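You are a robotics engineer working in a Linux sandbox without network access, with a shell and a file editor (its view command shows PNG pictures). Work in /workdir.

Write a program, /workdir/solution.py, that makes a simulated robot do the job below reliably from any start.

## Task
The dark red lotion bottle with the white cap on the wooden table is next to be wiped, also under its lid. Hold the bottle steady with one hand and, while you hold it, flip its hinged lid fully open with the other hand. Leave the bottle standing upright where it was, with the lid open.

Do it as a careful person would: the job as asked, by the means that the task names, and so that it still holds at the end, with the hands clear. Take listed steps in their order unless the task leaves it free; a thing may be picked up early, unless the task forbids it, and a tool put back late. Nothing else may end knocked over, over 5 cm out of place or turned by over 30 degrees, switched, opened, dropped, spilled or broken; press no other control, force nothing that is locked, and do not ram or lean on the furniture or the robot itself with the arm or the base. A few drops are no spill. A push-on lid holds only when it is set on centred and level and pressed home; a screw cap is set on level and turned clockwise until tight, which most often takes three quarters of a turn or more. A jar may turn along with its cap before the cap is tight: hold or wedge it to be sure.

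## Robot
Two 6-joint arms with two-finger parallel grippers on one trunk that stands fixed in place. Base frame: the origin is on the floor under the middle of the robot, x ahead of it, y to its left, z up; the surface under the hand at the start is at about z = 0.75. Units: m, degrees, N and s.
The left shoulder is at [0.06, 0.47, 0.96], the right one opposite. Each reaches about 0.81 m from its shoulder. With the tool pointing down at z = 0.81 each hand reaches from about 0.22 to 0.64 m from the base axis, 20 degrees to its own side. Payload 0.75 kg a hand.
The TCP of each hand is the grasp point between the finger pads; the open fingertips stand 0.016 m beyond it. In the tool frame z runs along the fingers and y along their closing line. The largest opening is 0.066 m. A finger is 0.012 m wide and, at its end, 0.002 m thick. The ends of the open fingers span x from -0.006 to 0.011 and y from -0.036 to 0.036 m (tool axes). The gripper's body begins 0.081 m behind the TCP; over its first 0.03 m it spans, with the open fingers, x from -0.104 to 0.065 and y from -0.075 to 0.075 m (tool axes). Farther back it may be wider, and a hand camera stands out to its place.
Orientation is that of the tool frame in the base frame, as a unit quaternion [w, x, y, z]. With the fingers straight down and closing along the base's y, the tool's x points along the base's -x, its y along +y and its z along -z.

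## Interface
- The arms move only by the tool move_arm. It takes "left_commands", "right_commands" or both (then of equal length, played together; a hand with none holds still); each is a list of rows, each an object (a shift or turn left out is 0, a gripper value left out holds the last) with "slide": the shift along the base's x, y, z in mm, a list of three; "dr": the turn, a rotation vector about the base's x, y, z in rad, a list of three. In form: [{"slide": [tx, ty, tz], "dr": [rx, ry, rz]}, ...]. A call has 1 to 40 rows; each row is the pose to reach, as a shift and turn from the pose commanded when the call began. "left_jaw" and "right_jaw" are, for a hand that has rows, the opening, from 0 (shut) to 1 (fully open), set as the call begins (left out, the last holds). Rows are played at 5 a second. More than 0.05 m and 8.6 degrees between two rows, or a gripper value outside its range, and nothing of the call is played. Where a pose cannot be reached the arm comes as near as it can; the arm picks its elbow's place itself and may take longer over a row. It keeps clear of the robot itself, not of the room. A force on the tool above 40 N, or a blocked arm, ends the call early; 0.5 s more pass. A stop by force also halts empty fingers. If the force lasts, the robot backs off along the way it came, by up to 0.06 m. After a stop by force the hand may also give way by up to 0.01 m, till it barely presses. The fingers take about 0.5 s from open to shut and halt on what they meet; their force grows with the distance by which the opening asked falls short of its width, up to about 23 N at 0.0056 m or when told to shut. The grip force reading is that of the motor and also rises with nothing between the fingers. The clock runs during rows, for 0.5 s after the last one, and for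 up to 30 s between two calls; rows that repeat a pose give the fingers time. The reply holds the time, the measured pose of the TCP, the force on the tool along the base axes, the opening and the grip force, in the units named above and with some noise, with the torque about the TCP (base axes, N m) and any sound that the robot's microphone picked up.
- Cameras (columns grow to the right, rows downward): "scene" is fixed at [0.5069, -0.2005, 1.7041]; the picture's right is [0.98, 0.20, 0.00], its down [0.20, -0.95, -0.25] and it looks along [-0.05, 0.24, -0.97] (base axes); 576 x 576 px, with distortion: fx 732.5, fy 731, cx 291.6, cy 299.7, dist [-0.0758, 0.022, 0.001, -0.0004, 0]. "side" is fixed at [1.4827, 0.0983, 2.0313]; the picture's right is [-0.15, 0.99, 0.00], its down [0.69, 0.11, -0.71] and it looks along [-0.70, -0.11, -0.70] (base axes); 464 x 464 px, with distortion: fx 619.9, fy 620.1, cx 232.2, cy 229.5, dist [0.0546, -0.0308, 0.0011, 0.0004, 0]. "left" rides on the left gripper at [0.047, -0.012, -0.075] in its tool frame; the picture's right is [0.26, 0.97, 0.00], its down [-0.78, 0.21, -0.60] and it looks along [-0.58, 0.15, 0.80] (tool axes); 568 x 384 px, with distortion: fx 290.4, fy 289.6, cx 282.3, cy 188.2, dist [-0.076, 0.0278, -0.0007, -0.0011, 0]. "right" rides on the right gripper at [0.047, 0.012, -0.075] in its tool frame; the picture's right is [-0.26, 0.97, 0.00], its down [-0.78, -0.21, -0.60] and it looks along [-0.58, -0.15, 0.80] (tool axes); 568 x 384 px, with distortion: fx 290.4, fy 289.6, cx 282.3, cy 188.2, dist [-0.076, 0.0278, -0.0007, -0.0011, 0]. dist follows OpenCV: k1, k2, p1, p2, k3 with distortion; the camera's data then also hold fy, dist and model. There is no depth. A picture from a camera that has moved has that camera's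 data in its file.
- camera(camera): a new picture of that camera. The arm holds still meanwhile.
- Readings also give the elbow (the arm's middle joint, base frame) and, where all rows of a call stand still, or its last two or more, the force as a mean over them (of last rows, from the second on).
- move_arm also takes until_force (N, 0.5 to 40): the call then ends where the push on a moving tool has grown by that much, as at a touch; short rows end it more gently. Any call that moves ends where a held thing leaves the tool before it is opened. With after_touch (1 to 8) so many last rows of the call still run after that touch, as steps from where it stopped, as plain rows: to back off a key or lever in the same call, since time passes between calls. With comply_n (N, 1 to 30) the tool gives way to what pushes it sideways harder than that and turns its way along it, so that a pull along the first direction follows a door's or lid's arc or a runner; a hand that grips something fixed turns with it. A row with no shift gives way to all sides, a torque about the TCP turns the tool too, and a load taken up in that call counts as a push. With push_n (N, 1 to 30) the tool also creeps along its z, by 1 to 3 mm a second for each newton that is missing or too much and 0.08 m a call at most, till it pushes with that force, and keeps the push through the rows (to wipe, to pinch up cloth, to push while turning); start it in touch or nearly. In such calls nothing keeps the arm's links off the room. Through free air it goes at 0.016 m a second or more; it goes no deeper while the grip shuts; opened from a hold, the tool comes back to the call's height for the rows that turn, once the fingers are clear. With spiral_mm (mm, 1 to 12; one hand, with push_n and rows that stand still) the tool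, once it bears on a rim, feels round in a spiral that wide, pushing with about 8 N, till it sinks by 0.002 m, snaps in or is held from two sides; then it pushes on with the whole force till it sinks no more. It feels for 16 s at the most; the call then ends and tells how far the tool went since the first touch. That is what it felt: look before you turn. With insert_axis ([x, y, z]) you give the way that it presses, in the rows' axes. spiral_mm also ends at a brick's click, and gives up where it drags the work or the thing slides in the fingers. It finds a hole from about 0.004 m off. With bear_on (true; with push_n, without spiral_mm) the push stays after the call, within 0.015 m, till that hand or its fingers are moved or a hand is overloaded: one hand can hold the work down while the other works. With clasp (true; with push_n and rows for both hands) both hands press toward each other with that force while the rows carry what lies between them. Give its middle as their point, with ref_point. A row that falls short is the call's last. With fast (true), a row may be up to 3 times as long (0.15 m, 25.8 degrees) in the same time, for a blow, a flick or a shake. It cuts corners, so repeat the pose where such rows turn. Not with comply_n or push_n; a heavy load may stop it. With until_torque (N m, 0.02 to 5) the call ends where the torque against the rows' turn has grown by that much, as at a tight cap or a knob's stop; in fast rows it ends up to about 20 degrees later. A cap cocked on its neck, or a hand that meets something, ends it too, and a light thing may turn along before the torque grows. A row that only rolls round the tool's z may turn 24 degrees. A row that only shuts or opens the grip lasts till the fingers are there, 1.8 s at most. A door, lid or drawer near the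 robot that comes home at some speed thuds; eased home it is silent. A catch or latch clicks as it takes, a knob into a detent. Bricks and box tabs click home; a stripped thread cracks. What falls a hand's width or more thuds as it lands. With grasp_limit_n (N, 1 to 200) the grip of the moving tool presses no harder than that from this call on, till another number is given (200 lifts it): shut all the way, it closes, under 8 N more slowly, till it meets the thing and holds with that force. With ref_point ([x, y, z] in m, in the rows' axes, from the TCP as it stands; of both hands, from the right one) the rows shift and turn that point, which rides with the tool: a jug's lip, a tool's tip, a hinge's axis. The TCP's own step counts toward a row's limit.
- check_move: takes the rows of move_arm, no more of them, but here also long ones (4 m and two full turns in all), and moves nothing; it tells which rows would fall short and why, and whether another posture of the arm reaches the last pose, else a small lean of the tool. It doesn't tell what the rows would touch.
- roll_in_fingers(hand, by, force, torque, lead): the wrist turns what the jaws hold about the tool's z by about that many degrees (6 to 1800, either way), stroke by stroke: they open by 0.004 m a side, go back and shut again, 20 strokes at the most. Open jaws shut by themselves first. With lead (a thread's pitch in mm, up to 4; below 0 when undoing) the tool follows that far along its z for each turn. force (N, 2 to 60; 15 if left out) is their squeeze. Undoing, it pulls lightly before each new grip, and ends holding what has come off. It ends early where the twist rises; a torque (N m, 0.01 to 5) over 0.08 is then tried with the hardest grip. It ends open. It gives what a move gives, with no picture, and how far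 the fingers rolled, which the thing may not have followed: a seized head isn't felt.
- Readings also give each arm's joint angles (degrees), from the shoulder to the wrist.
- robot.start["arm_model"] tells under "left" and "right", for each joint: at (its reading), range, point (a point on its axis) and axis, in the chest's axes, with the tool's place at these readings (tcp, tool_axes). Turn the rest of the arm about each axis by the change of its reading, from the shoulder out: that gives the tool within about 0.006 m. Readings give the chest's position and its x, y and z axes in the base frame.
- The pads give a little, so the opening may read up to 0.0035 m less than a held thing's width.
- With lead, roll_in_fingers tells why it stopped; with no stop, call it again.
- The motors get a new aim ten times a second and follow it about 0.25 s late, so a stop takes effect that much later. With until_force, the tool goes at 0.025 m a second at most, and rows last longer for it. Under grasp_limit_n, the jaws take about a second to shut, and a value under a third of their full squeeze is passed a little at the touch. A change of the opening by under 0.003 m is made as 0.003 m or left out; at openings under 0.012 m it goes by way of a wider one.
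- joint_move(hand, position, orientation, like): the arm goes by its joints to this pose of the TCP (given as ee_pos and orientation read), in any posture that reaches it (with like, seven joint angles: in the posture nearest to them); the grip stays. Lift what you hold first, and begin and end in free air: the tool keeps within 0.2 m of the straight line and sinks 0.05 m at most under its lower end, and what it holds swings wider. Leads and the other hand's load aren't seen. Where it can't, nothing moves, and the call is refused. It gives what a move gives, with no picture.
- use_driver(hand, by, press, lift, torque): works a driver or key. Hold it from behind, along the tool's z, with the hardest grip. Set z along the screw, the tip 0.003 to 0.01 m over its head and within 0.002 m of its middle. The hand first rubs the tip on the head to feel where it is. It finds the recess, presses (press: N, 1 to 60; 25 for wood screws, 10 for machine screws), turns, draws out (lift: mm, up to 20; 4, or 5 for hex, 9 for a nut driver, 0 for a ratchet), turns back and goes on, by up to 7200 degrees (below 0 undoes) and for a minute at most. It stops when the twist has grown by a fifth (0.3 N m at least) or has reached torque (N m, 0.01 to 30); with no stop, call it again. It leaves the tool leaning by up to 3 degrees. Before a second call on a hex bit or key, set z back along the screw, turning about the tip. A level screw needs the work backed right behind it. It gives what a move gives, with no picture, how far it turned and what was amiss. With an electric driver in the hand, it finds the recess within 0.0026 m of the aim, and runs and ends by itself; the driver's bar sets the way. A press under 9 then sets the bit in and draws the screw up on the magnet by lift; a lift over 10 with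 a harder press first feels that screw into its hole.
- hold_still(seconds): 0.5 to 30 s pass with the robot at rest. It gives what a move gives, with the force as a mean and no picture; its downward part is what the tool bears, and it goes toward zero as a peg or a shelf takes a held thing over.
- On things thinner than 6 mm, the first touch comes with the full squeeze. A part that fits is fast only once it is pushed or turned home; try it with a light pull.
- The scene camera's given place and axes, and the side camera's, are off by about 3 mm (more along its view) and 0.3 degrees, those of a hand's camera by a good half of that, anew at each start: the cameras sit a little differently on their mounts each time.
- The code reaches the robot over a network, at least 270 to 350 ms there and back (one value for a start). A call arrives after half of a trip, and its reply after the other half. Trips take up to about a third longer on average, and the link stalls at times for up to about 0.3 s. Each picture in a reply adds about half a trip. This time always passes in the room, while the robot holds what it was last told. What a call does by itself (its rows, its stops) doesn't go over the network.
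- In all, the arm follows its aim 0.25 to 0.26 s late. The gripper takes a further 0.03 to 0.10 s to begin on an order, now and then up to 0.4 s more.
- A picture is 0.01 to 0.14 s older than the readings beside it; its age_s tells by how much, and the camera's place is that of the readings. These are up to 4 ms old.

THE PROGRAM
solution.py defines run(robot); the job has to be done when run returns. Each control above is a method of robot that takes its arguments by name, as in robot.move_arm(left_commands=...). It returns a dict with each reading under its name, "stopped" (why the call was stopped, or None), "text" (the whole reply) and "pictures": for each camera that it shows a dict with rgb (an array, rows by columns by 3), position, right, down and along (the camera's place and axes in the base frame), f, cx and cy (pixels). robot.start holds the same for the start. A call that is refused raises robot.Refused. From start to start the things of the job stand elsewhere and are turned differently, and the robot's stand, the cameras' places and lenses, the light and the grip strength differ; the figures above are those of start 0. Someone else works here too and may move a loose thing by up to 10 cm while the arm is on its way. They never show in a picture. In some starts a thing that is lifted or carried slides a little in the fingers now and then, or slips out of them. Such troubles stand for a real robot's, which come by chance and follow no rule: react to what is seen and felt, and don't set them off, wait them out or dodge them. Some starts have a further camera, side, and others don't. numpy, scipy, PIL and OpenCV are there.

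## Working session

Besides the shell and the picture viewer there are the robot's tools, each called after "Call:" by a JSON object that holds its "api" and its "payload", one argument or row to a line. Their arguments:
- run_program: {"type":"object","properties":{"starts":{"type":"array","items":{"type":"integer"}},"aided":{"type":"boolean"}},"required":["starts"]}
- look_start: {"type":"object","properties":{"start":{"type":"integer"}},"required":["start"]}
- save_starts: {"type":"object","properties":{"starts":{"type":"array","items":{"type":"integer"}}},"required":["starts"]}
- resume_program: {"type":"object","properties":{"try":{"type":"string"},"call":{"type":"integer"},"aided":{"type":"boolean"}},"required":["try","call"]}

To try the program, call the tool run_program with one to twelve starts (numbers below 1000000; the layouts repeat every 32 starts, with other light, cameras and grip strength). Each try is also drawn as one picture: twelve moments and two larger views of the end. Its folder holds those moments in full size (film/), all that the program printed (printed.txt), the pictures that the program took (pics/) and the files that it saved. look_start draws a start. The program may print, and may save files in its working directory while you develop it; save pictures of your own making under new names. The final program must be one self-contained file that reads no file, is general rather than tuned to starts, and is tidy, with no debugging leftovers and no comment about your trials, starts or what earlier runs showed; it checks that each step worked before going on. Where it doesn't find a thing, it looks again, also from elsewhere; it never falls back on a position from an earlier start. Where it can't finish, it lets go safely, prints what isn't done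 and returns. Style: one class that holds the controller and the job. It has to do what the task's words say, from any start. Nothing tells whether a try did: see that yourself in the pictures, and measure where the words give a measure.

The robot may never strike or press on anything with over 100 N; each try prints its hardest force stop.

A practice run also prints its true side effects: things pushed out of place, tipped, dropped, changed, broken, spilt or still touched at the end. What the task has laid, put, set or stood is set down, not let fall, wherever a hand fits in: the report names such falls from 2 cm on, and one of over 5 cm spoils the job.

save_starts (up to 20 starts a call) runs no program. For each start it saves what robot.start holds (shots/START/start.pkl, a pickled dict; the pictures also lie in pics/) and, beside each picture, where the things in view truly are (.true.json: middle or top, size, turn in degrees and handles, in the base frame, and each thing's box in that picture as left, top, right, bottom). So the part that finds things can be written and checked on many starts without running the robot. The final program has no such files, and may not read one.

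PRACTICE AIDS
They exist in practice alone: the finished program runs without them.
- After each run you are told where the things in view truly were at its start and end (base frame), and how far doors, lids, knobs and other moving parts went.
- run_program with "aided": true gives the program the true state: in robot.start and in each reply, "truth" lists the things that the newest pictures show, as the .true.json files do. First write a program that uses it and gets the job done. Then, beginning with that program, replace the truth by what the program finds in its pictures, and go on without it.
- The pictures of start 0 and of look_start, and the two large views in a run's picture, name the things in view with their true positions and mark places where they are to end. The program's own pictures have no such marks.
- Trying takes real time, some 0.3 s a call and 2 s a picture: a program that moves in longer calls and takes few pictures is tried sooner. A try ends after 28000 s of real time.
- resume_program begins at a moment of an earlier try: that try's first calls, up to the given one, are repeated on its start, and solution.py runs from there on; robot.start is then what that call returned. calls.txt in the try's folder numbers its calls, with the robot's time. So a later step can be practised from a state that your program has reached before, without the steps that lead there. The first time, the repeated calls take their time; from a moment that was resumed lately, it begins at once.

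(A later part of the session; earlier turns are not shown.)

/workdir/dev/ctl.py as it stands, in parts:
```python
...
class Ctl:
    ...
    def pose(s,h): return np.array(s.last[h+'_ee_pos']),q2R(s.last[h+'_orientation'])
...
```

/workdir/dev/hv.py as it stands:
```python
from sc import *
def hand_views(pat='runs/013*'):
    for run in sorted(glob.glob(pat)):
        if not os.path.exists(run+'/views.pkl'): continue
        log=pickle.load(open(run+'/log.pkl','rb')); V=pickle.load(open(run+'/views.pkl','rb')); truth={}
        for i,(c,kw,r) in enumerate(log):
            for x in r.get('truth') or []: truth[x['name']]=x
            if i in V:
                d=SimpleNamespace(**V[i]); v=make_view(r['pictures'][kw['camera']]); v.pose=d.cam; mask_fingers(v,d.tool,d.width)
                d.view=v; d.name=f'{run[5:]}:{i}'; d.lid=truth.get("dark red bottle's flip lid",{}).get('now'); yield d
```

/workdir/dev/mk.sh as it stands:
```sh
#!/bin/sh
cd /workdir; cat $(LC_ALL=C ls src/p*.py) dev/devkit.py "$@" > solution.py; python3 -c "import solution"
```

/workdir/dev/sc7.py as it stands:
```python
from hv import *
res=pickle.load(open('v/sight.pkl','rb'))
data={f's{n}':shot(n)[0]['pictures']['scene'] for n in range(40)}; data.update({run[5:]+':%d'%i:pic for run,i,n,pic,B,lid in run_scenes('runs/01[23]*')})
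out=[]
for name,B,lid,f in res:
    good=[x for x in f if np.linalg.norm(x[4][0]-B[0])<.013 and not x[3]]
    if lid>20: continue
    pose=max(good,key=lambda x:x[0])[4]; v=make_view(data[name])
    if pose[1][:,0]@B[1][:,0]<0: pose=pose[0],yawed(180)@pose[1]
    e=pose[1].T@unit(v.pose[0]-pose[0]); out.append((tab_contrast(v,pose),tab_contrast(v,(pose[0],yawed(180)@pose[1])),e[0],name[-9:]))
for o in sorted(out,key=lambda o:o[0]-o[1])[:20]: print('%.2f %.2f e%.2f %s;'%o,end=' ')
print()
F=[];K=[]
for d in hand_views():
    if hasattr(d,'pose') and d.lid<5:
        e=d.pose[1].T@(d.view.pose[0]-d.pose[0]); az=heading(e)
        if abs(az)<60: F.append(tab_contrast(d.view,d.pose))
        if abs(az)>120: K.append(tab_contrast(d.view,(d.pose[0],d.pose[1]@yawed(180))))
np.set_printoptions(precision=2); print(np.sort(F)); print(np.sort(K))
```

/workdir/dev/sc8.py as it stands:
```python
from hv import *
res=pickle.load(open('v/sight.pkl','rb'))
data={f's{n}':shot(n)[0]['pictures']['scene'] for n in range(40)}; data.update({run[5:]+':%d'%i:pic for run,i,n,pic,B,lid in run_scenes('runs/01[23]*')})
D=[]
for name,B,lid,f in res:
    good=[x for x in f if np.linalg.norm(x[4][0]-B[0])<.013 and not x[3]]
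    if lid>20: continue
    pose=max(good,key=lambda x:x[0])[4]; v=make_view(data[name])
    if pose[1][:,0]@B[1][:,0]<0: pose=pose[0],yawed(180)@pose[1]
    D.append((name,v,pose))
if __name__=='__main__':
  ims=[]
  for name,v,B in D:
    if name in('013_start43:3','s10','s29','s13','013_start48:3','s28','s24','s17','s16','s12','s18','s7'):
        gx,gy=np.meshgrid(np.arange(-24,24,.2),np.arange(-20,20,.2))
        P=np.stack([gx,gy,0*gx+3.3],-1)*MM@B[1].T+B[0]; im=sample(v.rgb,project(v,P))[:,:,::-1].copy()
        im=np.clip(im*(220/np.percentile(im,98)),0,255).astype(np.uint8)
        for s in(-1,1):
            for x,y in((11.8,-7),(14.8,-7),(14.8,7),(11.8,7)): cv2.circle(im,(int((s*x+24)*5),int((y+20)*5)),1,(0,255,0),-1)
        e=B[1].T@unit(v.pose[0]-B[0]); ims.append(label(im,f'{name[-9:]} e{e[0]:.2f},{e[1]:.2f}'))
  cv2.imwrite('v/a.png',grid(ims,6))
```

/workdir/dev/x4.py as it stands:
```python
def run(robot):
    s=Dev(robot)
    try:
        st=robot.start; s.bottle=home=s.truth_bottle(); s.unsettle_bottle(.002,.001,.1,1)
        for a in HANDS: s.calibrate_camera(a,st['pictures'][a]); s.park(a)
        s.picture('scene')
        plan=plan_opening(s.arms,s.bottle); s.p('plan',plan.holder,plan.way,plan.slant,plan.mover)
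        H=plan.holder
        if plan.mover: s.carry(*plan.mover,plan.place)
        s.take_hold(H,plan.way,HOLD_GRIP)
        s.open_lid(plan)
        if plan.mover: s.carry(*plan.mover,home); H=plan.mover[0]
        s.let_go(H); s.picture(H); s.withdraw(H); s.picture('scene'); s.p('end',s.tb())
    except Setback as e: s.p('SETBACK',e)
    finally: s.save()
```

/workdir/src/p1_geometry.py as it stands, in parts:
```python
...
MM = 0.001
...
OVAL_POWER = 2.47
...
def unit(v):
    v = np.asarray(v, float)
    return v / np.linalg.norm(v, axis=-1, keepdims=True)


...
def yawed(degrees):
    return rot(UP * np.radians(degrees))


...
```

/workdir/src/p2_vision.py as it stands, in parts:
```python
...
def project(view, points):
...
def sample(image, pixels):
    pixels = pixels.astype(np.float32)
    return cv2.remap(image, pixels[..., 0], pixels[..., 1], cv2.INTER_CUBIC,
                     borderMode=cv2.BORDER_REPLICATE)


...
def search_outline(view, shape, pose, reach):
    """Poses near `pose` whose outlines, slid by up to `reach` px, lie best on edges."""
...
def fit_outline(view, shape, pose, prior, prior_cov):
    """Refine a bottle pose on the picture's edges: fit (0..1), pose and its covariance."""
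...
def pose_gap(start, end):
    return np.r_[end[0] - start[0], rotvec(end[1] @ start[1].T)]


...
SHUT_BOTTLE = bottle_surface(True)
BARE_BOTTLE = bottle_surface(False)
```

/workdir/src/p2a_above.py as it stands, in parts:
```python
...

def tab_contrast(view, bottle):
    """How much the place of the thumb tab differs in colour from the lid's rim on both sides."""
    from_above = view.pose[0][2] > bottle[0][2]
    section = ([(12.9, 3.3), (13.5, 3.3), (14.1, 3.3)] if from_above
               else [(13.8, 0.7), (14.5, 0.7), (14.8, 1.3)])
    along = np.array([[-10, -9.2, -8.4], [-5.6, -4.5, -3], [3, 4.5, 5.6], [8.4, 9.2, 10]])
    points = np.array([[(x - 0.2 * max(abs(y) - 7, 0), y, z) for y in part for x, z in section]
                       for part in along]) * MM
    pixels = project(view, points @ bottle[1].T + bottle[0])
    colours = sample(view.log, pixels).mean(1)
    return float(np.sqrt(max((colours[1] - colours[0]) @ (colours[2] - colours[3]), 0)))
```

View /workdir/v/a.png

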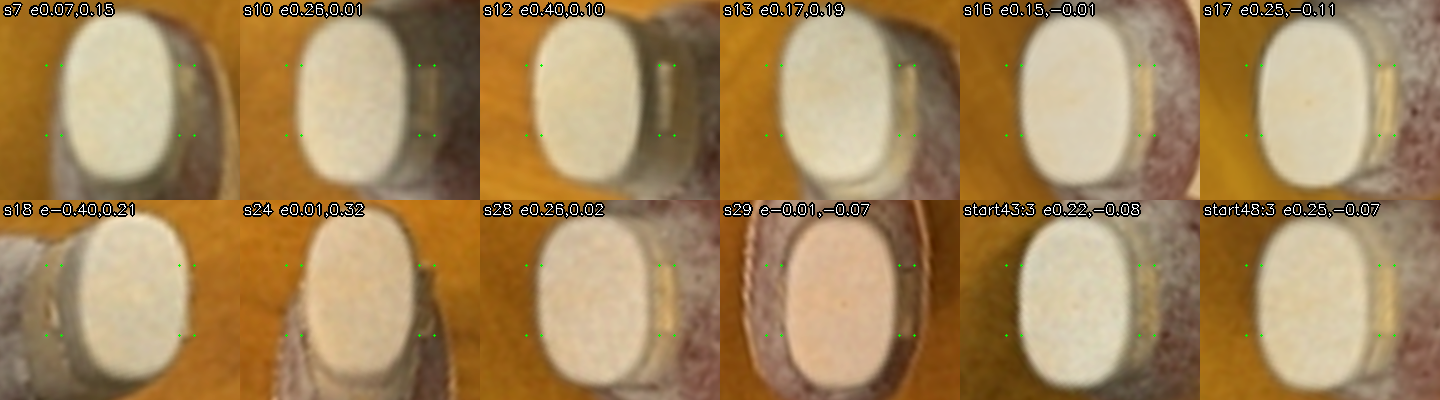

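```bash
cd /workdir/dev && cat > sc9.py <<'E'
from sc8 import *
def tc(view,bottle,xs,curve,mode,flank,par):
    e=bottle[1].T@unit(view.pose[0]-bottle[0]); sh=max(0,-e[0]/e[2]*6-1.0)*par
    along=np.array([-flank[::-1],[-5.6,-4.5,-3.4],[3.4,4.5,5.6],flank])
    pts=np.array([[(x+sh-curve*11.8*(1-(1-(abs(y)/17.4)**2.47)**(1/2.47)),y,3.3) for y in part for x in xs] for part in along])*MM
    c=np.exp(sample(view.log,project(view,pts@bottle[1].T+bottle[0]))).mean(1); c=c/c.mean()
    a,b=c[1]-c[0],c[2]-c[3]
    if mode==0: return np.sqrt(max(a@b,0))
    if mode==1: return np.linalg.norm(a+b)/2
    if mode==2: return np.linalg.norm(a+b)/2-.25*np.linalg.norm(a-b)
    if mode==3: w=np.array([1,1,0]); return ((a+b)@w)/2
R=[]
for xs in ((12.9,13.5,14.1),(13.3,13.8,14.3),(13.8,14.4)):
  for curve in (1,1.4):
    for mode in (0,1,2,3):
      for flank in (np.array([8.2,8.8,9.4]),np.array([8.6,9.6,10.6])):
        for par in (0,.5):
          d=np.array([tc(v,B,xs,curve,mode,flank,par)-tc(v,(B[0],yawed(180)@B[1]),xs,curve,mode,flank,par) for _,v,B in D])
          R.append(((d<=0).sum(),-np.sort(d)[:6].mean()/np.median(d),xs,curve,mode,flank[0],par,np.sort(d)[:5].round(3),[D[i][0] for i in np.argsort(d)[:3]]))
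np.set_printoptions(precision=3)
for r in sorted(R,key=lambda r:r[:2])[:8]: print(*r)
E
python3 sc9.py
```

```text
0 -0.2454583 (13.3, 13.8, 14.3) 1 1 8.6 0 [ 0.020  0.057  0.066  0.092  0.094] ['s18', 's31', '013_start43:3']
0 -0.242414 (13.8, 14.4) 1 1 8.6 0 [ 0.007  0.068  0.079  0.081  0.084] ['s18', 's31', '013_start43:3']
0 -0.23687613 (13.8, 14.4) 1 1 8.6 0.5 [ 0.005  0.068  0.070  0.079  0.084] ['s18', 's31', '013_start48:3']
0 -0.23400125 (13.3, 13.8, 14.3) 1 1 8.2 0 [ 0.016  0.046  0.071  0.089  0.097] ['s18', 's31', '013_start43:3']
0 -0.23351997 (13.3, 13.8, 14.3) 1 1 8.6 0.5 [ 0.009  0.059  0.070  0.079  0.094] ['s18', 's31', '013_start43:3']
0 -0.2311353 (13.8, 14.4) 1 1 8.2 0 [ 0.002  0.061  0.070  0.075  0.082] ['s18', 's31', '013_start44:3']
0 -0.22833486 (12.9, 13.5, 14.1) 1 1 8.6 0 [ 0.029  0.042  0.051  0.073  0.105] ['s18', 's31', '013_start43:3']
0 -0.22485158 (12.9, 13.5, 14.1) 1 1 8.2 0 [ 0.026  0.031  0.061  0.081  0.103] ['s18', 's31', '013_start43:3']
```

```bash
cd /workdir && python3 - <<'E'
p='src/p2a_above.py'; s=open(p).read()
s=s[:s.index("def tab_contrast")]+'''def tab_contrast(view, bottle):
    """How much the place of the thumb tab differs in colour from the lid's rim on both sides."""
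    from_above = view.pose[0][2] > bottle[0][2]
    section = ([(13.3, 3.3), (13.8, 3.3), (14.3, 3.3)] if from_above
               else [(13.9, 0.7), (14.6, 0.7), (14.9, 1.3)])
    along = [[-10.6, -9.6, -8.6], [-5.6, -4.5, -3.4], [3.4, 4.5, 5.6], [8.6, 9.6, 10.6]]
    points = np.array([[(x - 0.0042 * abs(y) ** OVAL_POWER, y, z) for y in part for x, z in section]
                       for part in along]) * MM
    colours = np.exp(sample(view.log, project(view, points @ bottle[1].T + bottle[0]))).mean(1)
    return float(np.linalg.norm([-0.5, 0.5, 0.5, -0.5] @ colours) / colours.mean())


'''
open(p,'w').write(s)
E
sh dev/mk.sh dev/x4.py; cd dev; python3 sc7.py | cut -c1-300; cat > hv2.py <<'E'
from hv import *
rng=np.random.default_rng(0)
def obs(view,shape,prior,spread):
    distance=np.linalg.norm(prior[0]-view.pose[0]); reach=3.5*np.sqrt(np.linalg.eigvalsh(spread[:3,:3])[-1])*view.lens[0,0]/distance
    starts=[prior]+search_outline(view,shape,prior,int(np.clip(reach,15,130)))
    return max((fit_outline(view,shape,s,prior,spread) for s in starts),key=lambda r:r[0])
out=[];M=[]
for d in hand_views():
    if not hasattr(d,'pose'): continue
    shape=SHUT_BOTTLE if d.lid<20 else BARE_BOTTLE; g=pose_gap(d.bottle,d.pose); M.append((np.sqrt(g@np.linalg.solve(d.spread,g)),d.name))
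    r=rng.uniform(.008,.1); a=rng.uniform(0,6.3); prior=d.bottle[0]+r*np.array([np.cos(a),np.sin(a),0]),d.bottle[1]
    fit,pose,_=obs(d.view,shape,prior,d.spread); g=pose_gap(prior,pose)
    out.append((fit,d.fit,r/MM,np.linalg.norm(pose[0]-d.pose[0])/MM,np.sqrt(g@np.linalg.solve(d.spread,g))))
out=np.array(out); print(sorted([(round(m,1),n) for m,n in M])[-8:])
print('found',out[out[:,3]<4].round(2).tolist()); w=out[out[:,3]>=4]; print(len(w),'wrong',w[np.argsort(-w[:,0])][:14].round(2).tolist())
E
python3 hv2.py
```

```text
0.06 0.02 e-0.40 s18; 0.11 0.06 e0.22 start43:3; 0.10 0.03 e-0.30 s31; 0.34 0.24 e-0.06 start44:3; 0.15 0.05 e0.25 start48:3; 0.12 0.01 e0.17 s13; 0.16 0.04 e0.26 s28; 0.19 0.06 e0.07 s7; 0.18 0.05 e0.01 s24; 0.17 0.03 e0.15 s16; 0.17 0.02 e0.25 s17; 0.21 0.06 e0.26 s10; 0.27 0.10 e0.07 s25; 0.34 0.
[ 0.36  0.37  0.47  0.51  0.53  0.53  0.62  0.67  0.67  0.72  0.72  0.74  0.75  0.75  0.76  0.77  0.87  0.87  0.87  0.91  0.91  0.95  0.99  1.15]
[ 0.01  0.02  0.02  0.02  0.02  0.02  0.03  0.03  0.03  0.03  0.04  0.04  0.04  0.04  0.04  0.06  0.07  0.07  0.08  0.11  0.12  0.12  0.13  0.14  0.16  0.22  0.22  0.29]
[(np.float64(2.0), '013_start37:75'), (np.float64(2.0), '013_start41:6'), (np.float64(2.1), '013_start48:18'), (np.float64(2.4), '013_start46:8'), (np.float64(2.5), '013_start39:28'), (np.float64(2.6), '013_start46:66'), (np.float64(2.7), '013_start40:18'), (np.float64(2.8), '013_start37:8')]
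found [[0.84, 0.84, 20.43, 0.09, 1.51], [0.8, 0.81, 44.03, 0.46, 3.94], [0.75, 0.77, 15.73, 0.49, 5.04], [0.71, 0.74, 16.35, 2.35, 6.44], [0.85, 0.85, 35.48, 0.44, 3.65], [0.8, 0.81, 46.15, 0.28, 3.54], [0.74, 0.73, 18.57, 0.17, 1.92], [0.73, 0.74, 9.35, 0.94, 7.88], [0.78, 0.79, 21.69, 0.35, 1.77], [0.81, 0.82, 52.16, 0.43, 4.6], [0.7, 0.71, 11.73, 0.11, 1.38], [0.81, 0.81, 74.17, 0.05, 5.22], [0.85, 0.86, 39.68, 0.24, 7.11], [0.85, 0.85, 31.82, 0.24, 2.5], [0.71, 0.72, 19.46, 0.55, 6.56], [0.8, 0.79, 58.84, 0.06, 2.71], [0.8, 0.8, 45.4, 0.23, 3.57], [0.64, 0.64, 8.92, 0.42, 3.95], [0.76, 0.76, 15.23, 0.19, 1.91]]
65 wrong [[0.77, 0.78, 65.06, 4.95, 3.61], [0.72, 0.73, 10.61, 5.82, 1.38], [0.62, 0.64, 48.51, 8.11, 2.73], [0.58, 0.86, 79.36, 84.84, 1.53], [0.58, 0.68, 11.77, 8.6, 2.17], [0.55, 0.72, 88.64, 16.04, 6.69], [0.51, 0.73, 86.88, 38.79, 2.9], [0.47, 0.7, 58.01, 50.52, 3.16], [0.46, 0.86, 11.96, 12.24, 4.57], [0.46, 0.7, 99.74, 94.64, 4.8], [0.46, 0.75, 83.06, 83.3, 1.17], [0.45, 0.76, 63.81, 64.26, 1.27], [0.45, 0.78, 89.71, 89.72, 8.31], [0.44, 0.75, 71.07, 104.39, 3.35]]
```

```bash
cd /workdir && wc -l src/*.py dev/devkit.py dev/x4.py && cat src/p1_geometry.py src/p2_vision.py
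```

```text
  186 src/p1_geometry.py
  251 src/p2_vision.py
   90 src/p2a_above.py
   86 src/p2b_plan.py
  197 src/p3_control.py
  124 src/p4_job.py
   40 dev/devkit.py
   15 dev/x4.py
  989 total
"""Hold the dark red bottle with one hand and flip its hinged lid fully open with the other."""
from types import SimpleNamespace

import cv2
import numpy as np
from scipy.spatial.transform import Rotation

MM = 0.001
UP = np.array([0.0, 0.0, 1.0])
HANDS = ("left", "right")
TABLE_Z = 0.75

# The bottle's frame lies in the middle of the seam between collar and lid: x points to the
# lid's thumb tab, y along its hinge, z up. Its outline is a stack of ovals, given in mm as
# height, half depth (x) and half width (y).
SEAM_HEIGHT = 157 * MM
BODY_RINGS = np.array([
    [-157, 17.5, 27.8], [-156, 18.5, 28.6], [-154, 19.3, 29.5], [-148, 19.7, 30.1],
    [-85, 19.75, 30.05], [-70, 19.8, 29.6], [-60, 19.4, 28.6], [-52, 18.5, 27.5],
    [-46, 17.6, 26.3], [-40, 16.15, 24.25], [-34, 14.7, 22.05], [-28, 13.5, 20.3],
    [-22, 12.65, 19.0], [-17.4, 12.15, 18.2], [0, 11.75, 17.3]])
LID_RINGS = np.array([
    [0, 11.8, 17.4], [2.6, 11.8, 17.4], [4.4, 11.75, 17.3], [6.1, 11.6, 17.15],
    [7.5, 11.4, 16.9], [8.7, 11.1, 16.7], [9.4, 10.8, 16.35], [9.6, 10.4, 16.0],
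    [9.61, 10.1, 15.7]])
OVAL_POWER = 2.47
HINGE = np.array([-12.0, 0.0, 0.0]) * MM
LID_TOP = 9.6 * MM
LID_OPEN = 150.0

# A fingertip in the tool frame, in mm: the corners of its end and how its faces widen behind it.
TIP_Z = 16.3
TIP_X = (-1.7, 7.8)
TIP_X_SLOPE = (-0.36, 0.205)
TIP_Y = (0.0, 3.0)
TIP_Y_SLOPE = (0.099, 0.42)
TIP = np.array([TIP_X[0], 0.0, TIP_Z]) * MM
FULL_OPENING = 0.066

# The opener's way, as x and z (mm) and pitch (deg) of its fingertips: it follows the unlatched
# lid round the hinge, then comes down on the lid's far edge to lay it against its stop.
SWEEP = [(18, 3, 4), (14, 12, 8), (6, 15, 12), (0, 19, 15), (-12, 23, 15), (-24, 24, 15),
         (-21, 34, 15), (-29, 34, 15), (-39, 21, 13), (-39, 16, 13)]
# Grip heights: low on the even flanks to carry, high on the tapering shoulder to hold down.
CARRY_GRIP = -45 * MM
HOLD_GRIP = -34 * MM
LOOK_BACK = 0.11
LONGEST_STRETCH = 0.58
LONGEST_PULL = 0.55
EASY_SPOT = np.array([0.50, 0.0])

# Joints, shoulder to wrist: friction dead band (deg), and how far they yield (deg per N m) to
# the arm's own weight and to a load on the tool.
JOINTS = [0, 1, 3, 4, 5, 6]
FRICTION = np.array([0.15, 1.2, 0.45, 0.2, 0.25, 0.2])
SAG = np.array([0.0, 0.19, 0.10, 0.7, 0.3, 0.0])
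GIVE = np.array([0.25, 0.25, 0.14, 0.8, 0.36, 3.8])
WRIST_DRIVES = np.array([1.0, -0.7, -0.6, 2.0, 2.0, 1.0])


# ---------------------------------------------------------------- geometry

def unit(v):
    v = np.asarray(v, float)
    return v / np.linalg.norm(v, axis=-1, keepdims=True)


def rot(vector):
    return cv2.Rodrigues(np.asarray(vector, float))[0]


def rotvec(matrix):
    return Rotation.from_matrix(matrix).as_rotvec()


def yawed(degrees):
    return rot(UP * np.radians(degrees))


def heading(v):
    return float(np.degrees(np.arctan2(v[1], v[0])))


def wrap(degrees):
    return (degrees + 180) % 360 - 180


def tool_axes(azimuth, pitch):
    """Fingers pointing along `azimuth`, `pitch` degrees below level, closing horizontally."""
    return yawed(azimuth) @ rot([0, np.radians(90 + pitch), 0])


def compose(frame, pose):
    return frame[0] + frame[1] @ pose[0], frame[1] @ pose[1]


def invert(pose):
    return -pose[1].T @ pose[0], pose[1].T


def backed(pose, back=0.0, up=0.0):
    return pose[0] - pose[1][:, 2] * back + UP * up, pose[1]


def between(start, end, step, turn=5.0):
    """Poses along the straight way from `start` to `end`, without `start`."""
    spin = rotvec(end[1] @ start[1].T)
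    count = max(1, int(np.ceil(np.linalg.norm(end[0] - start[0]) / step)),
                int(np.ceil(np.degrees(np.linalg.norm(spin)) / turn)))
    return [(start[0] + (end[0] - start[0]) * k / count, rot(spin * k / count) @ start[1])
            for k in range(1, count + 1)]


# ---------------------------------------------------------------- arm kinematics

def forward(chain, q):
    """Tool pose, and each joint's point and axis, at joint angles `q` (deg)."""
    turn, shift, points, axes = np.eye(3), np.zeros(3), [], []
    for point, axis, angle in zip(chain.points, chain.axes, np.radians(q)):
        points.append(turn @ point + shift)
        axes.append(turn @ axis)
        step = rot(axis * angle)
        shift = turn @ (point - step @ point) + shift
        turn = turn @ step
    return (turn @ chain.tool[0] + shift, turn @ chain.tool[1]), np.array(points), np.array(axes)


def arm_chain(start, hand):
    """The arm's geometry with all joints at zero, in the base frame."""
    model = start["arm_model"][hand]
    chest = np.array(start["chest position"]), np.array(start["chest axes"]).T
    tool = np.array(model["tcp"]), Rotation.from_matrix(np.array(model["tool_axes"]).T).as_matrix()
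    chain = SimpleNamespace(points=np.array(model["point"])[JOINTS] @ chest[1].T + chest[0],
                            axes=unit(np.array(model["axis"])[JOINTS] @ chest[1].T),
                            tool=compose(chest, tool), limits=np.array(model["range"])[JOINTS])
    chain.tool, chain.points, chain.axes = forward(chain, -np.array(model["at"])[JOINTS])
    chain.shoulder, elbow, wrist = chain.points[[1, 2, 4]]
    chain.links = np.array([elbow - chain.shoulder, wrist - elbow])
    chain.wrist = chain.tool[1].T @ (wrist - chain.tool[0])
    return chain


def stretch(chain, pose):
    return np.linalg.norm(pose[0] + pose[1] @ chain.wrist - chain.shoulder)


def inverse(chain, pose):
    """Both elbow-up joint solutions for a tool pose (limits unchecked); none if out of reach."""
    w = pose[0] + pose[1] @ chain.wrist - chain.shoulder
    d = np.linalg.norm(w)
    upper, fore = np.linalg.norm(chain.links, axis=1)
    if d >= upper + fore:
        return []
    ahead = np.cross(chain.axes[1], UP)
    rest = np.arctan2(chain.links[:, 2], chain.links @ ahead)
    rise = np.arcsin(w[2] / d)
    waist = np.radians(heading(w) - heading(ahead)) * chain.axes[0][2]
    shoulder = rest[0] - rise - np.arccos((upper ** 2 + d * d - fore ** 2) / (2 * upper * d))
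    forearm = rest[1] - rise + np.arccos((fore ** 2 + d * d - upper ** 2) / (2 * fore * d))
    carried = rot(chain.axes[0] * waist) @ rot(chain.axes[1] * forearm)
    basis = np.column_stack([chain.axes[3], chain.axes[4], np.cross(chain.axes[3], chain.axes[4])])
    m = basis.T @ carried.T @ pose[1] @ chain.tool[1].T @ basis
    roll, bend = np.arctan2(m[1, 0], -m[2, 0]), np.arctan2(np.hypot(m[1, 0], m[2, 0]), m[0, 0])
    twist = np.arctan2(m[0, 1], m[0, 2]) * np.sign(chain.axes[5] @ chain.axes[3])
    arm = [waist, shoulder, forearm - shoulder]
    return [wrap(np.degrees(arm + hand)) for hand in
            ([roll, bend, twist], [roll + np.pi, -bend, twist + np.pi])]


def nearest(chain, pose, like):
    return min(inverse(chain, pose), key=lambda q: np.abs(q - like).sum(), default=None)


def sag(chain, q):
    """How far the arm's own weight pulls each joint past its command, in degrees."""
    pose, points, axes = forward(chain, q)
    masses = ((0.75, points[4] + 0.08 * pose[1][:, 2], 4),
              (0.85, 0.45 * points[2] + 0.55 * points[4], 2),
              (0.80, 0.30 * points[1] + 0.70 * points[2], 1))
    torque = np.zeros(6)
    for mass, centre, last in masses:
        moments = np.cross(centre - points[:last + 1], -9.81 * mass * UP)
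        torque[:last + 1] += (moments * axes[:last + 1]).sum(1)
    return SAG * torque


# ---------------------------------------------------------------- pictures

def make_view(picture):
    axes = np.column_stack([picture["right"], picture["down"], picture["along"]])
    rgb = np.asarray(picture["rgb"])
    return SimpleNamespace(
        pose=(np.array(picture["position"], float), Rotation.from_matrix(axes).as_matrix()),
        lens=np.array([[picture["f"], 0, picture["cx"]],
                       [0, picture.get("fy", picture["f"]), picture["cy"]], [0, 0, 1.0]]),
        dist=np.array(picture.get("dist", np.zeros(5)), float), rgb=rgb,
        log=np.log(cv2.GaussianBlur(rgb.astype(np.float32), (0, 0), 0.8) + 12),
        free=np.ones(rgb.shape[:2], np.uint8))


def project(view, points):
    local = (np.asarray(points, float) - view.pose[0]) @ view.pose[1]
    depth = np.maximum(local[..., 2], 0.005)
    x, y = np.clip(local[..., 0] / depth, -2.5, 2.5), np.clip(local[..., 1] / depth, -2.5, 2.5)
    r = x * x + y * y
    k1, k2, p1, p2, k3 = view.dist
    gain = 1 + r * (k1 + r * (k2 + r * k3))
    bent = np.stack([x * gain + 2 * p1 * x * y + p2 * (r + 2 * x * x),
                     y * gain + p1 * (r + 2 * y * y) + 2 * p2 * x * y], -1)
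    return bent * np.diag(view.lens)[:2] + view.lens[:2, 2]


def rays(view, pixels):
    pixels = np.asarray(pixels, float).reshape(-1, 1, 2)
    flat = cv2.undistortPoints(pixels, view.lens, view.dist).reshape(-1, 2)
    return unit(np.column_stack([flat, np.ones(len(flat))]) @ view.pose[1].T)


def sample(image, pixels):
    pixels = pixels.astype(np.float32)
    return cv2.remap(image, pixels[..., 0], pixels[..., 1], cv2.INTER_CUBIC,
                     borderMode=cv2.BORDER_REPLICATE)


def in_sight(view, pixels):
    column, row = np.round(pixels).astype(int).T
    height, width = view.free.shape
    seen = (column > 2) & (column < width - 3) & (row > 2) & (row < height - 3)
    seen[seen] = view.free[row[seen], column[seen]] > 0
    return seen


def match_edges(view, pixels, normals, is_seam, reach):
    """Offset (px) of the best colour edge, or dark line for a seam, along each normal; and trust."""
    steps = np.arange(-reach - 2, reach + 2.01, 0.5)
    along = pixels[:, None] + normals[:, None] * steps[None, :, None]
    tangents = (normals[:, ::-1] * [1, -1])[:, None]
    profile = sum(sample(view.log, along + k * tangents) for k in (-1, 0, 1)) / 3
    colour, grey = np.exp(profile), profile.mean(2)
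    level = (colour[:, 8:] + colour[:, :-8]).mean(2) / 2
    edge = np.linalg.norm(colour[:, 6:-2] - colour[:, 2:-6], axis=2) / level
    ridge = (2 * np.minimum(grey[:, 8:], grey[:, :-8]) + grey[:, 8:] + grey[:, :-8]
             - 4 * grey[:, 4:-4])
    response, steps = np.where(is_seam[:, None], ridge, edge), steps[4:-4]
    inner = response[:, 1:-1]
    peaks = (inner >= response[:, 2:]) & (inner > response[:, :-2]) & (inner > 0)
    merit = peaks * inner / (np.abs(inner) + 0.12) * np.exp(-(steps[1:-1] / reach) ** 2)
    best, rows = merit.argmax(1) + 1, np.arange(len(pixels))
    before, top, after = (response[rows, best + k] for k in (-1, 0, 1))
    nudge = np.clip(0.5 * (before - after) / np.minimum(before - 2 * top + after, -1e-9), -1, 1)
    return steps[best] + 0.5 * nudge, peaks.any(1) * np.clip((top - 0.03) / 0.12, 0, 1)


def pixel_jacobian(view, points, normals):
    """How far each point's picture moves along its normal per metre of x, y and z."""
    pixels = project(view, points)
    return np.stack([((project(view, points + e * 1e-5) - pixels) * normals).sum(1) / 1e-5
                     for e in np.eye(3)], 1)


def robust_step(jacobian, offsets, trust, reach, prior_info, prior_offset):
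    """Least squares step that discounts stray edges; also its information and the fit (0..1)."""
    step = np.zeros(jacobian.shape[1])
    for _ in range(4):
        misfit = offsets - jacobian @ step
        weights = trust / (1 + (misfit / (0.25 * reach)) ** 2) / (0.5 * reach) ** 2
        info = jacobian.T @ (jacobian * weights[:, None]) + prior_info
        step = np.linalg.solve(info, jacobian.T @ (weights * offsets) + prior_info @ prior_offset)
    return step, info, float(np.mean(trust * np.exp(-0.5 * (misfit / 0.8) ** 2)))


# ---------------------------------------------------------------- the fingers in a hand camera

def finger_point(side, width, x_end, y_end, behind):
    """Point on one of a finger's four long edges, `behind` mm from its tip, in the tool frame."""
    x = TIP_X[x_end] + TIP_X_SLOPE[x_end] * behind
    y = TIP_Y[y_end] + TIP_Y_SLOPE[y_end] * behind
    return np.array([x * MM, side * (width / 2 + y * MM), (TIP_Z - behind) * MM])


def finger_shift(view, width):
    """How far the fingers appear shifted in a view whose pose is given in the tool frame."""
    points, directions, cores = [], [], []
    for side in (-1, 1):
        for a, b in (((0, 0, 0), (1, 0, 0)), ((0, 0, 0), (0, 0, 30)), ((1, 1, 0), (1, 1, 26))):
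            a, b = finger_point(side, width, *a), finger_point(side, width, *b)
            points += [a + (b - a) * t for t in np.linspace(0.12, 0.88, 13)]
            directions += [b - a] * 13
            cores += [[3 * MM, side * (width / 2 + 3 * MM), 0]] * 13
    points = np.array(points)
    pixels = project(view, points)
    normals = unit(project(view, points + 0.01 * np.array(directions)) - pixels)[:, ::-1] * [1, -1]
    normals *= np.sign(((pixels - project(view, cores)) * normals).sum(1))[:, None]
    steps = np.arange(-50, 50.1, 0.5)
    grey = sample(view.log, pixels[:, None] + normals[:, None] * steps[None, :, None]).mean(2)
    brighter_outside = np.pad(np.tanh((grey[:, 6:] - grey[:, :-6]) / 0.5), ((0, 0), (3, 3)))
    grid = np.mgrid[-6:6.1:0.5, -5:5.1:0.5, -7:7.1:0.5].reshape(3, -1).T * MM
    moved = grid @ pixel_jacobian(view, points, normals).T
    index = np.clip(np.round(2 * moved).astype(int) + 100, 0, len(steps) - 1)
    shift = grid[brighter_outside[np.arange(len(points)), index].mean(1).argmax()]
    for reach in (4, 3, 2, 2):
        offsets, trust = match_edges(view, project(view, points + shift), normals,
                                     np.zeros(len(points), bool), reach)
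        step, _, fit = robust_step(pixel_jacobian(view, points + shift, normals), offsets, trust,
                                   reach, np.eye(3) / (2 * MM) ** 2, -shift)
        shift = shift + step
    return shift, fit


def mask_fingers(view, tool, width):
    for side in (-1, 1):
        corners = np.array([finger_point(side, width, x, y, behind) for x in (0, 1)
                            for y in (0, 1) for behind in (0, 20, 40, 60)])
        pixels = project(view, corners @ tool[1].T + tool[0])
        cv2.fillConvexPoly(view.free, cv2.convexHull(pixels.astype(np.int32)), 0)
    view.free = cv2.erode(view.free, np.ones((7, 7), np.uint8))


# ---------------------------------------------------------------- the bottle in a picture

def surface(rings, power=OVAL_POWER):
    """Points and outward normals of a stack of ovals, as [ring, angle, xyz] arrays."""
    angles = np.linspace(0, 2 * np.pi, 72, endpoint=False)
    c, s = np.cos(angles), np.sin(angles)
    radius = (np.abs(c) ** power + np.abs(s) ** power) ** (-1 / power)
    points = np.array([np.column_stack([depth * radius * c, width * radius * s, 0 * c + z])
                       for z, depth, width in rings]) * MM
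    around = np.roll(points, -1, 1) - np.roll(points, 1, 1)
    return points, unit(np.cross(around, np.gradient(points, axis=0)))


def bottle_surface(with_lid):
    heights = np.r_[-157, -156, -154, np.arange(-150, -70, 4), np.linspace(-70, -18, 27),
                    np.linspace(-16.5, -1, 16)]
    rings = np.column_stack([heights] + [np.interp(heights, BODY_RINGS[:, 0], BODY_RINGS[:, k])
                                         for k in (1, 2)])
    return surface(np.vstack([rings, LID_RINGS]) if with_lid else rings)


def silhouette(shape, eye):
    """Surface points whose normals are square to the line of sight, and those normals."""
    points, normals = shape
    facing = ((points - eye) * normals).sum(2)
    found = []
    for axis in (1, 0):
        following = np.roll(facing, -1, axis)
        crossing = facing * following < 0
        if axis == 0:
            crossing[-1] = False
            crossing &= np.abs(np.roll(normals, -1, 0)[..., 2] - normals[..., 2]) > 0.05
        t = (facing[crossing] / (facing - following)[crossing])[:, None]
        found.append([a[crossing] * (1 - t) + np.roll(a, -1, axis)[crossing] * t for a in shape])
    return [np.concatenate(parts) for parts in zip(*found)]


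def outline(view, shape, pose):
    """The visible silhouette and seam lines: points, pixels, picture normals, which are seams."""
    eye = pose[1].T @ (view.pose[0] - pose[0])
    points, normals = silhouette(shape, eye)
    count = len(points)
    for ring, outward in zip(*SEAMS):
        sight = unit(eye - ring)
        front = (sight * outward).sum(1) > 0.3
        points = np.vstack([points, ring[front]])
        normals = np.vstack([normals, unit(np.cross(np.cross(UP, outward), sight)[front])])
    points, normals = points @ pose[1].T + pose[0], normals @ pose[1].T
    pixels = project(view, points)
    seen = in_sight(view, pixels)
    flat = project(view, points[seen] + normals[seen] * 1e-4) - pixels[seen]
    return points[seen], pixels[seen], unit(flat), (np.arange(len(points)) >= count)[seen]


def edge_maps(view):
    """Edge strength and dark-line strength of a picture for twelve directions each."""
    gx, gy = (cv2.Sobel(view.log, cv2.CV_32F, *order) / 4 for order in ((1, 0), (0, 1)))
    total, grey = (gx ** 2 + gy ** 2).sum(2) + 1e-6, view.log.mean(2)
    edges, lines = [], []
    for angle in np.arange(12) * np.pi / 12:
        c, s = float(np.cos(angle)), float(np.sin(angle))
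        power = ((gx * c + gy * s) ** 2).sum(2)
        edges.append((power / total) ** 4 * np.sqrt(power) / (np.sqrt(power) + 0.08))
        sides = [cv2.warpAffine(grey, np.float32([[1, 0, k * c], [0, 1, k * s]]), grey.shape[::-1],
                                borderMode=cv2.BORDER_REPLICATE) for k in (-2, 2)]
        dark = np.maximum(np.minimum(*sides) - grey, 0)
        lines.append(dark / (dark + 0.04))
    cross = cv2.getStructuringElement(cv2.MORPH_CROSS, (3, 3))
    return [np.where(view.free > 0, cv2.GaussianBlur(cv2.dilate(m, cross), (0, 0), 1.2),
                     np.float32(0.2)) for m in edges + lines]


def search_outline(view, shape, pose, reach):
    """Poses near `pose` whose outlines, slid by up to `reach` px, lie best on edges."""
    maps = [np.pad(m, reach, constant_values=0.15) for m in edge_maps(view)]
    eye, size, found = view.pose[0], 2 * reach + 1, []
    for scale in (0.86, 0.93, 1.0, 1.07, 1.15):
        for roll in np.radians([-4, 0, 4]):
            sight = (pose[0] - eye) * scale
            trial = eye + sight, rot(unit(sight) * roll) @ pose[1]
            _, pixels, normals, is_seam = outline(view, shape, trial)
            if len(pixels) < 30:
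                continue
            kinds = np.round(np.arctan2(normals[:, 1], normals[:, 0]) * 12 / np.pi).astype(int) % 12
            votes = np.zeros((size, size), np.float32)
            for (u, v), kind in zip(np.round(pixels).astype(int), kinds + 12 * is_seam):
                votes += maps[kind][v:v + size, u:u + size]
            down, right = np.unravel_index(votes.argmax(), votes.shape)
            centre = project(view, trial[0])
            swing = np.cross(*rays(view, [centre, centre + [right - reach, down - reach]]))
            found.append((votes.max() / len(pixels),
                          (eye + rot(swing) @ sight, rot(swing / 2) @ trial[1])))
    return [pose for _, pose in sorted(found, key=lambda item: -item[0])[:4]]


def fit_outline(view, shape, pose, prior, prior_cov):
    """Refine a bottle pose on the picture's edges: fit (0..1), pose and its covariance."""
    prior_info = np.linalg.inv(prior_cov)
    for reach in (6, 5, 4, 3, 3, 2, 2, 2):
        points, pixels, normals, is_seam = outline(view, shape, pose)
        if len(points) < 30:
            return 0.0, prior, prior_cov
        offsets, trust = match_edges(view, pixels, normals, is_seam, reach)
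        slide = pixel_jacobian(view, points, normals)
        step, info, fit = robust_step(np.hstack([slide, np.cross(points - pose[0], slide)]),
                                      offsets, trust, reach, prior_info, pose_gap(pose, prior))
        pose = pose[0] + step[:3], rot(step[3:]) @ pose[1]
    return fit, pose, np.linalg.inv(info)


def pose_gap(start, end):
    return np.r_[end[0] - start[0], rotvec(end[1] @ start[1].T)]


SEAMS = surface(BODY_RINGS[-2:])
SHUT_BOTTLE = bottle_surface(True)
BARE_BOTTLE = bottle_surface(False)
```

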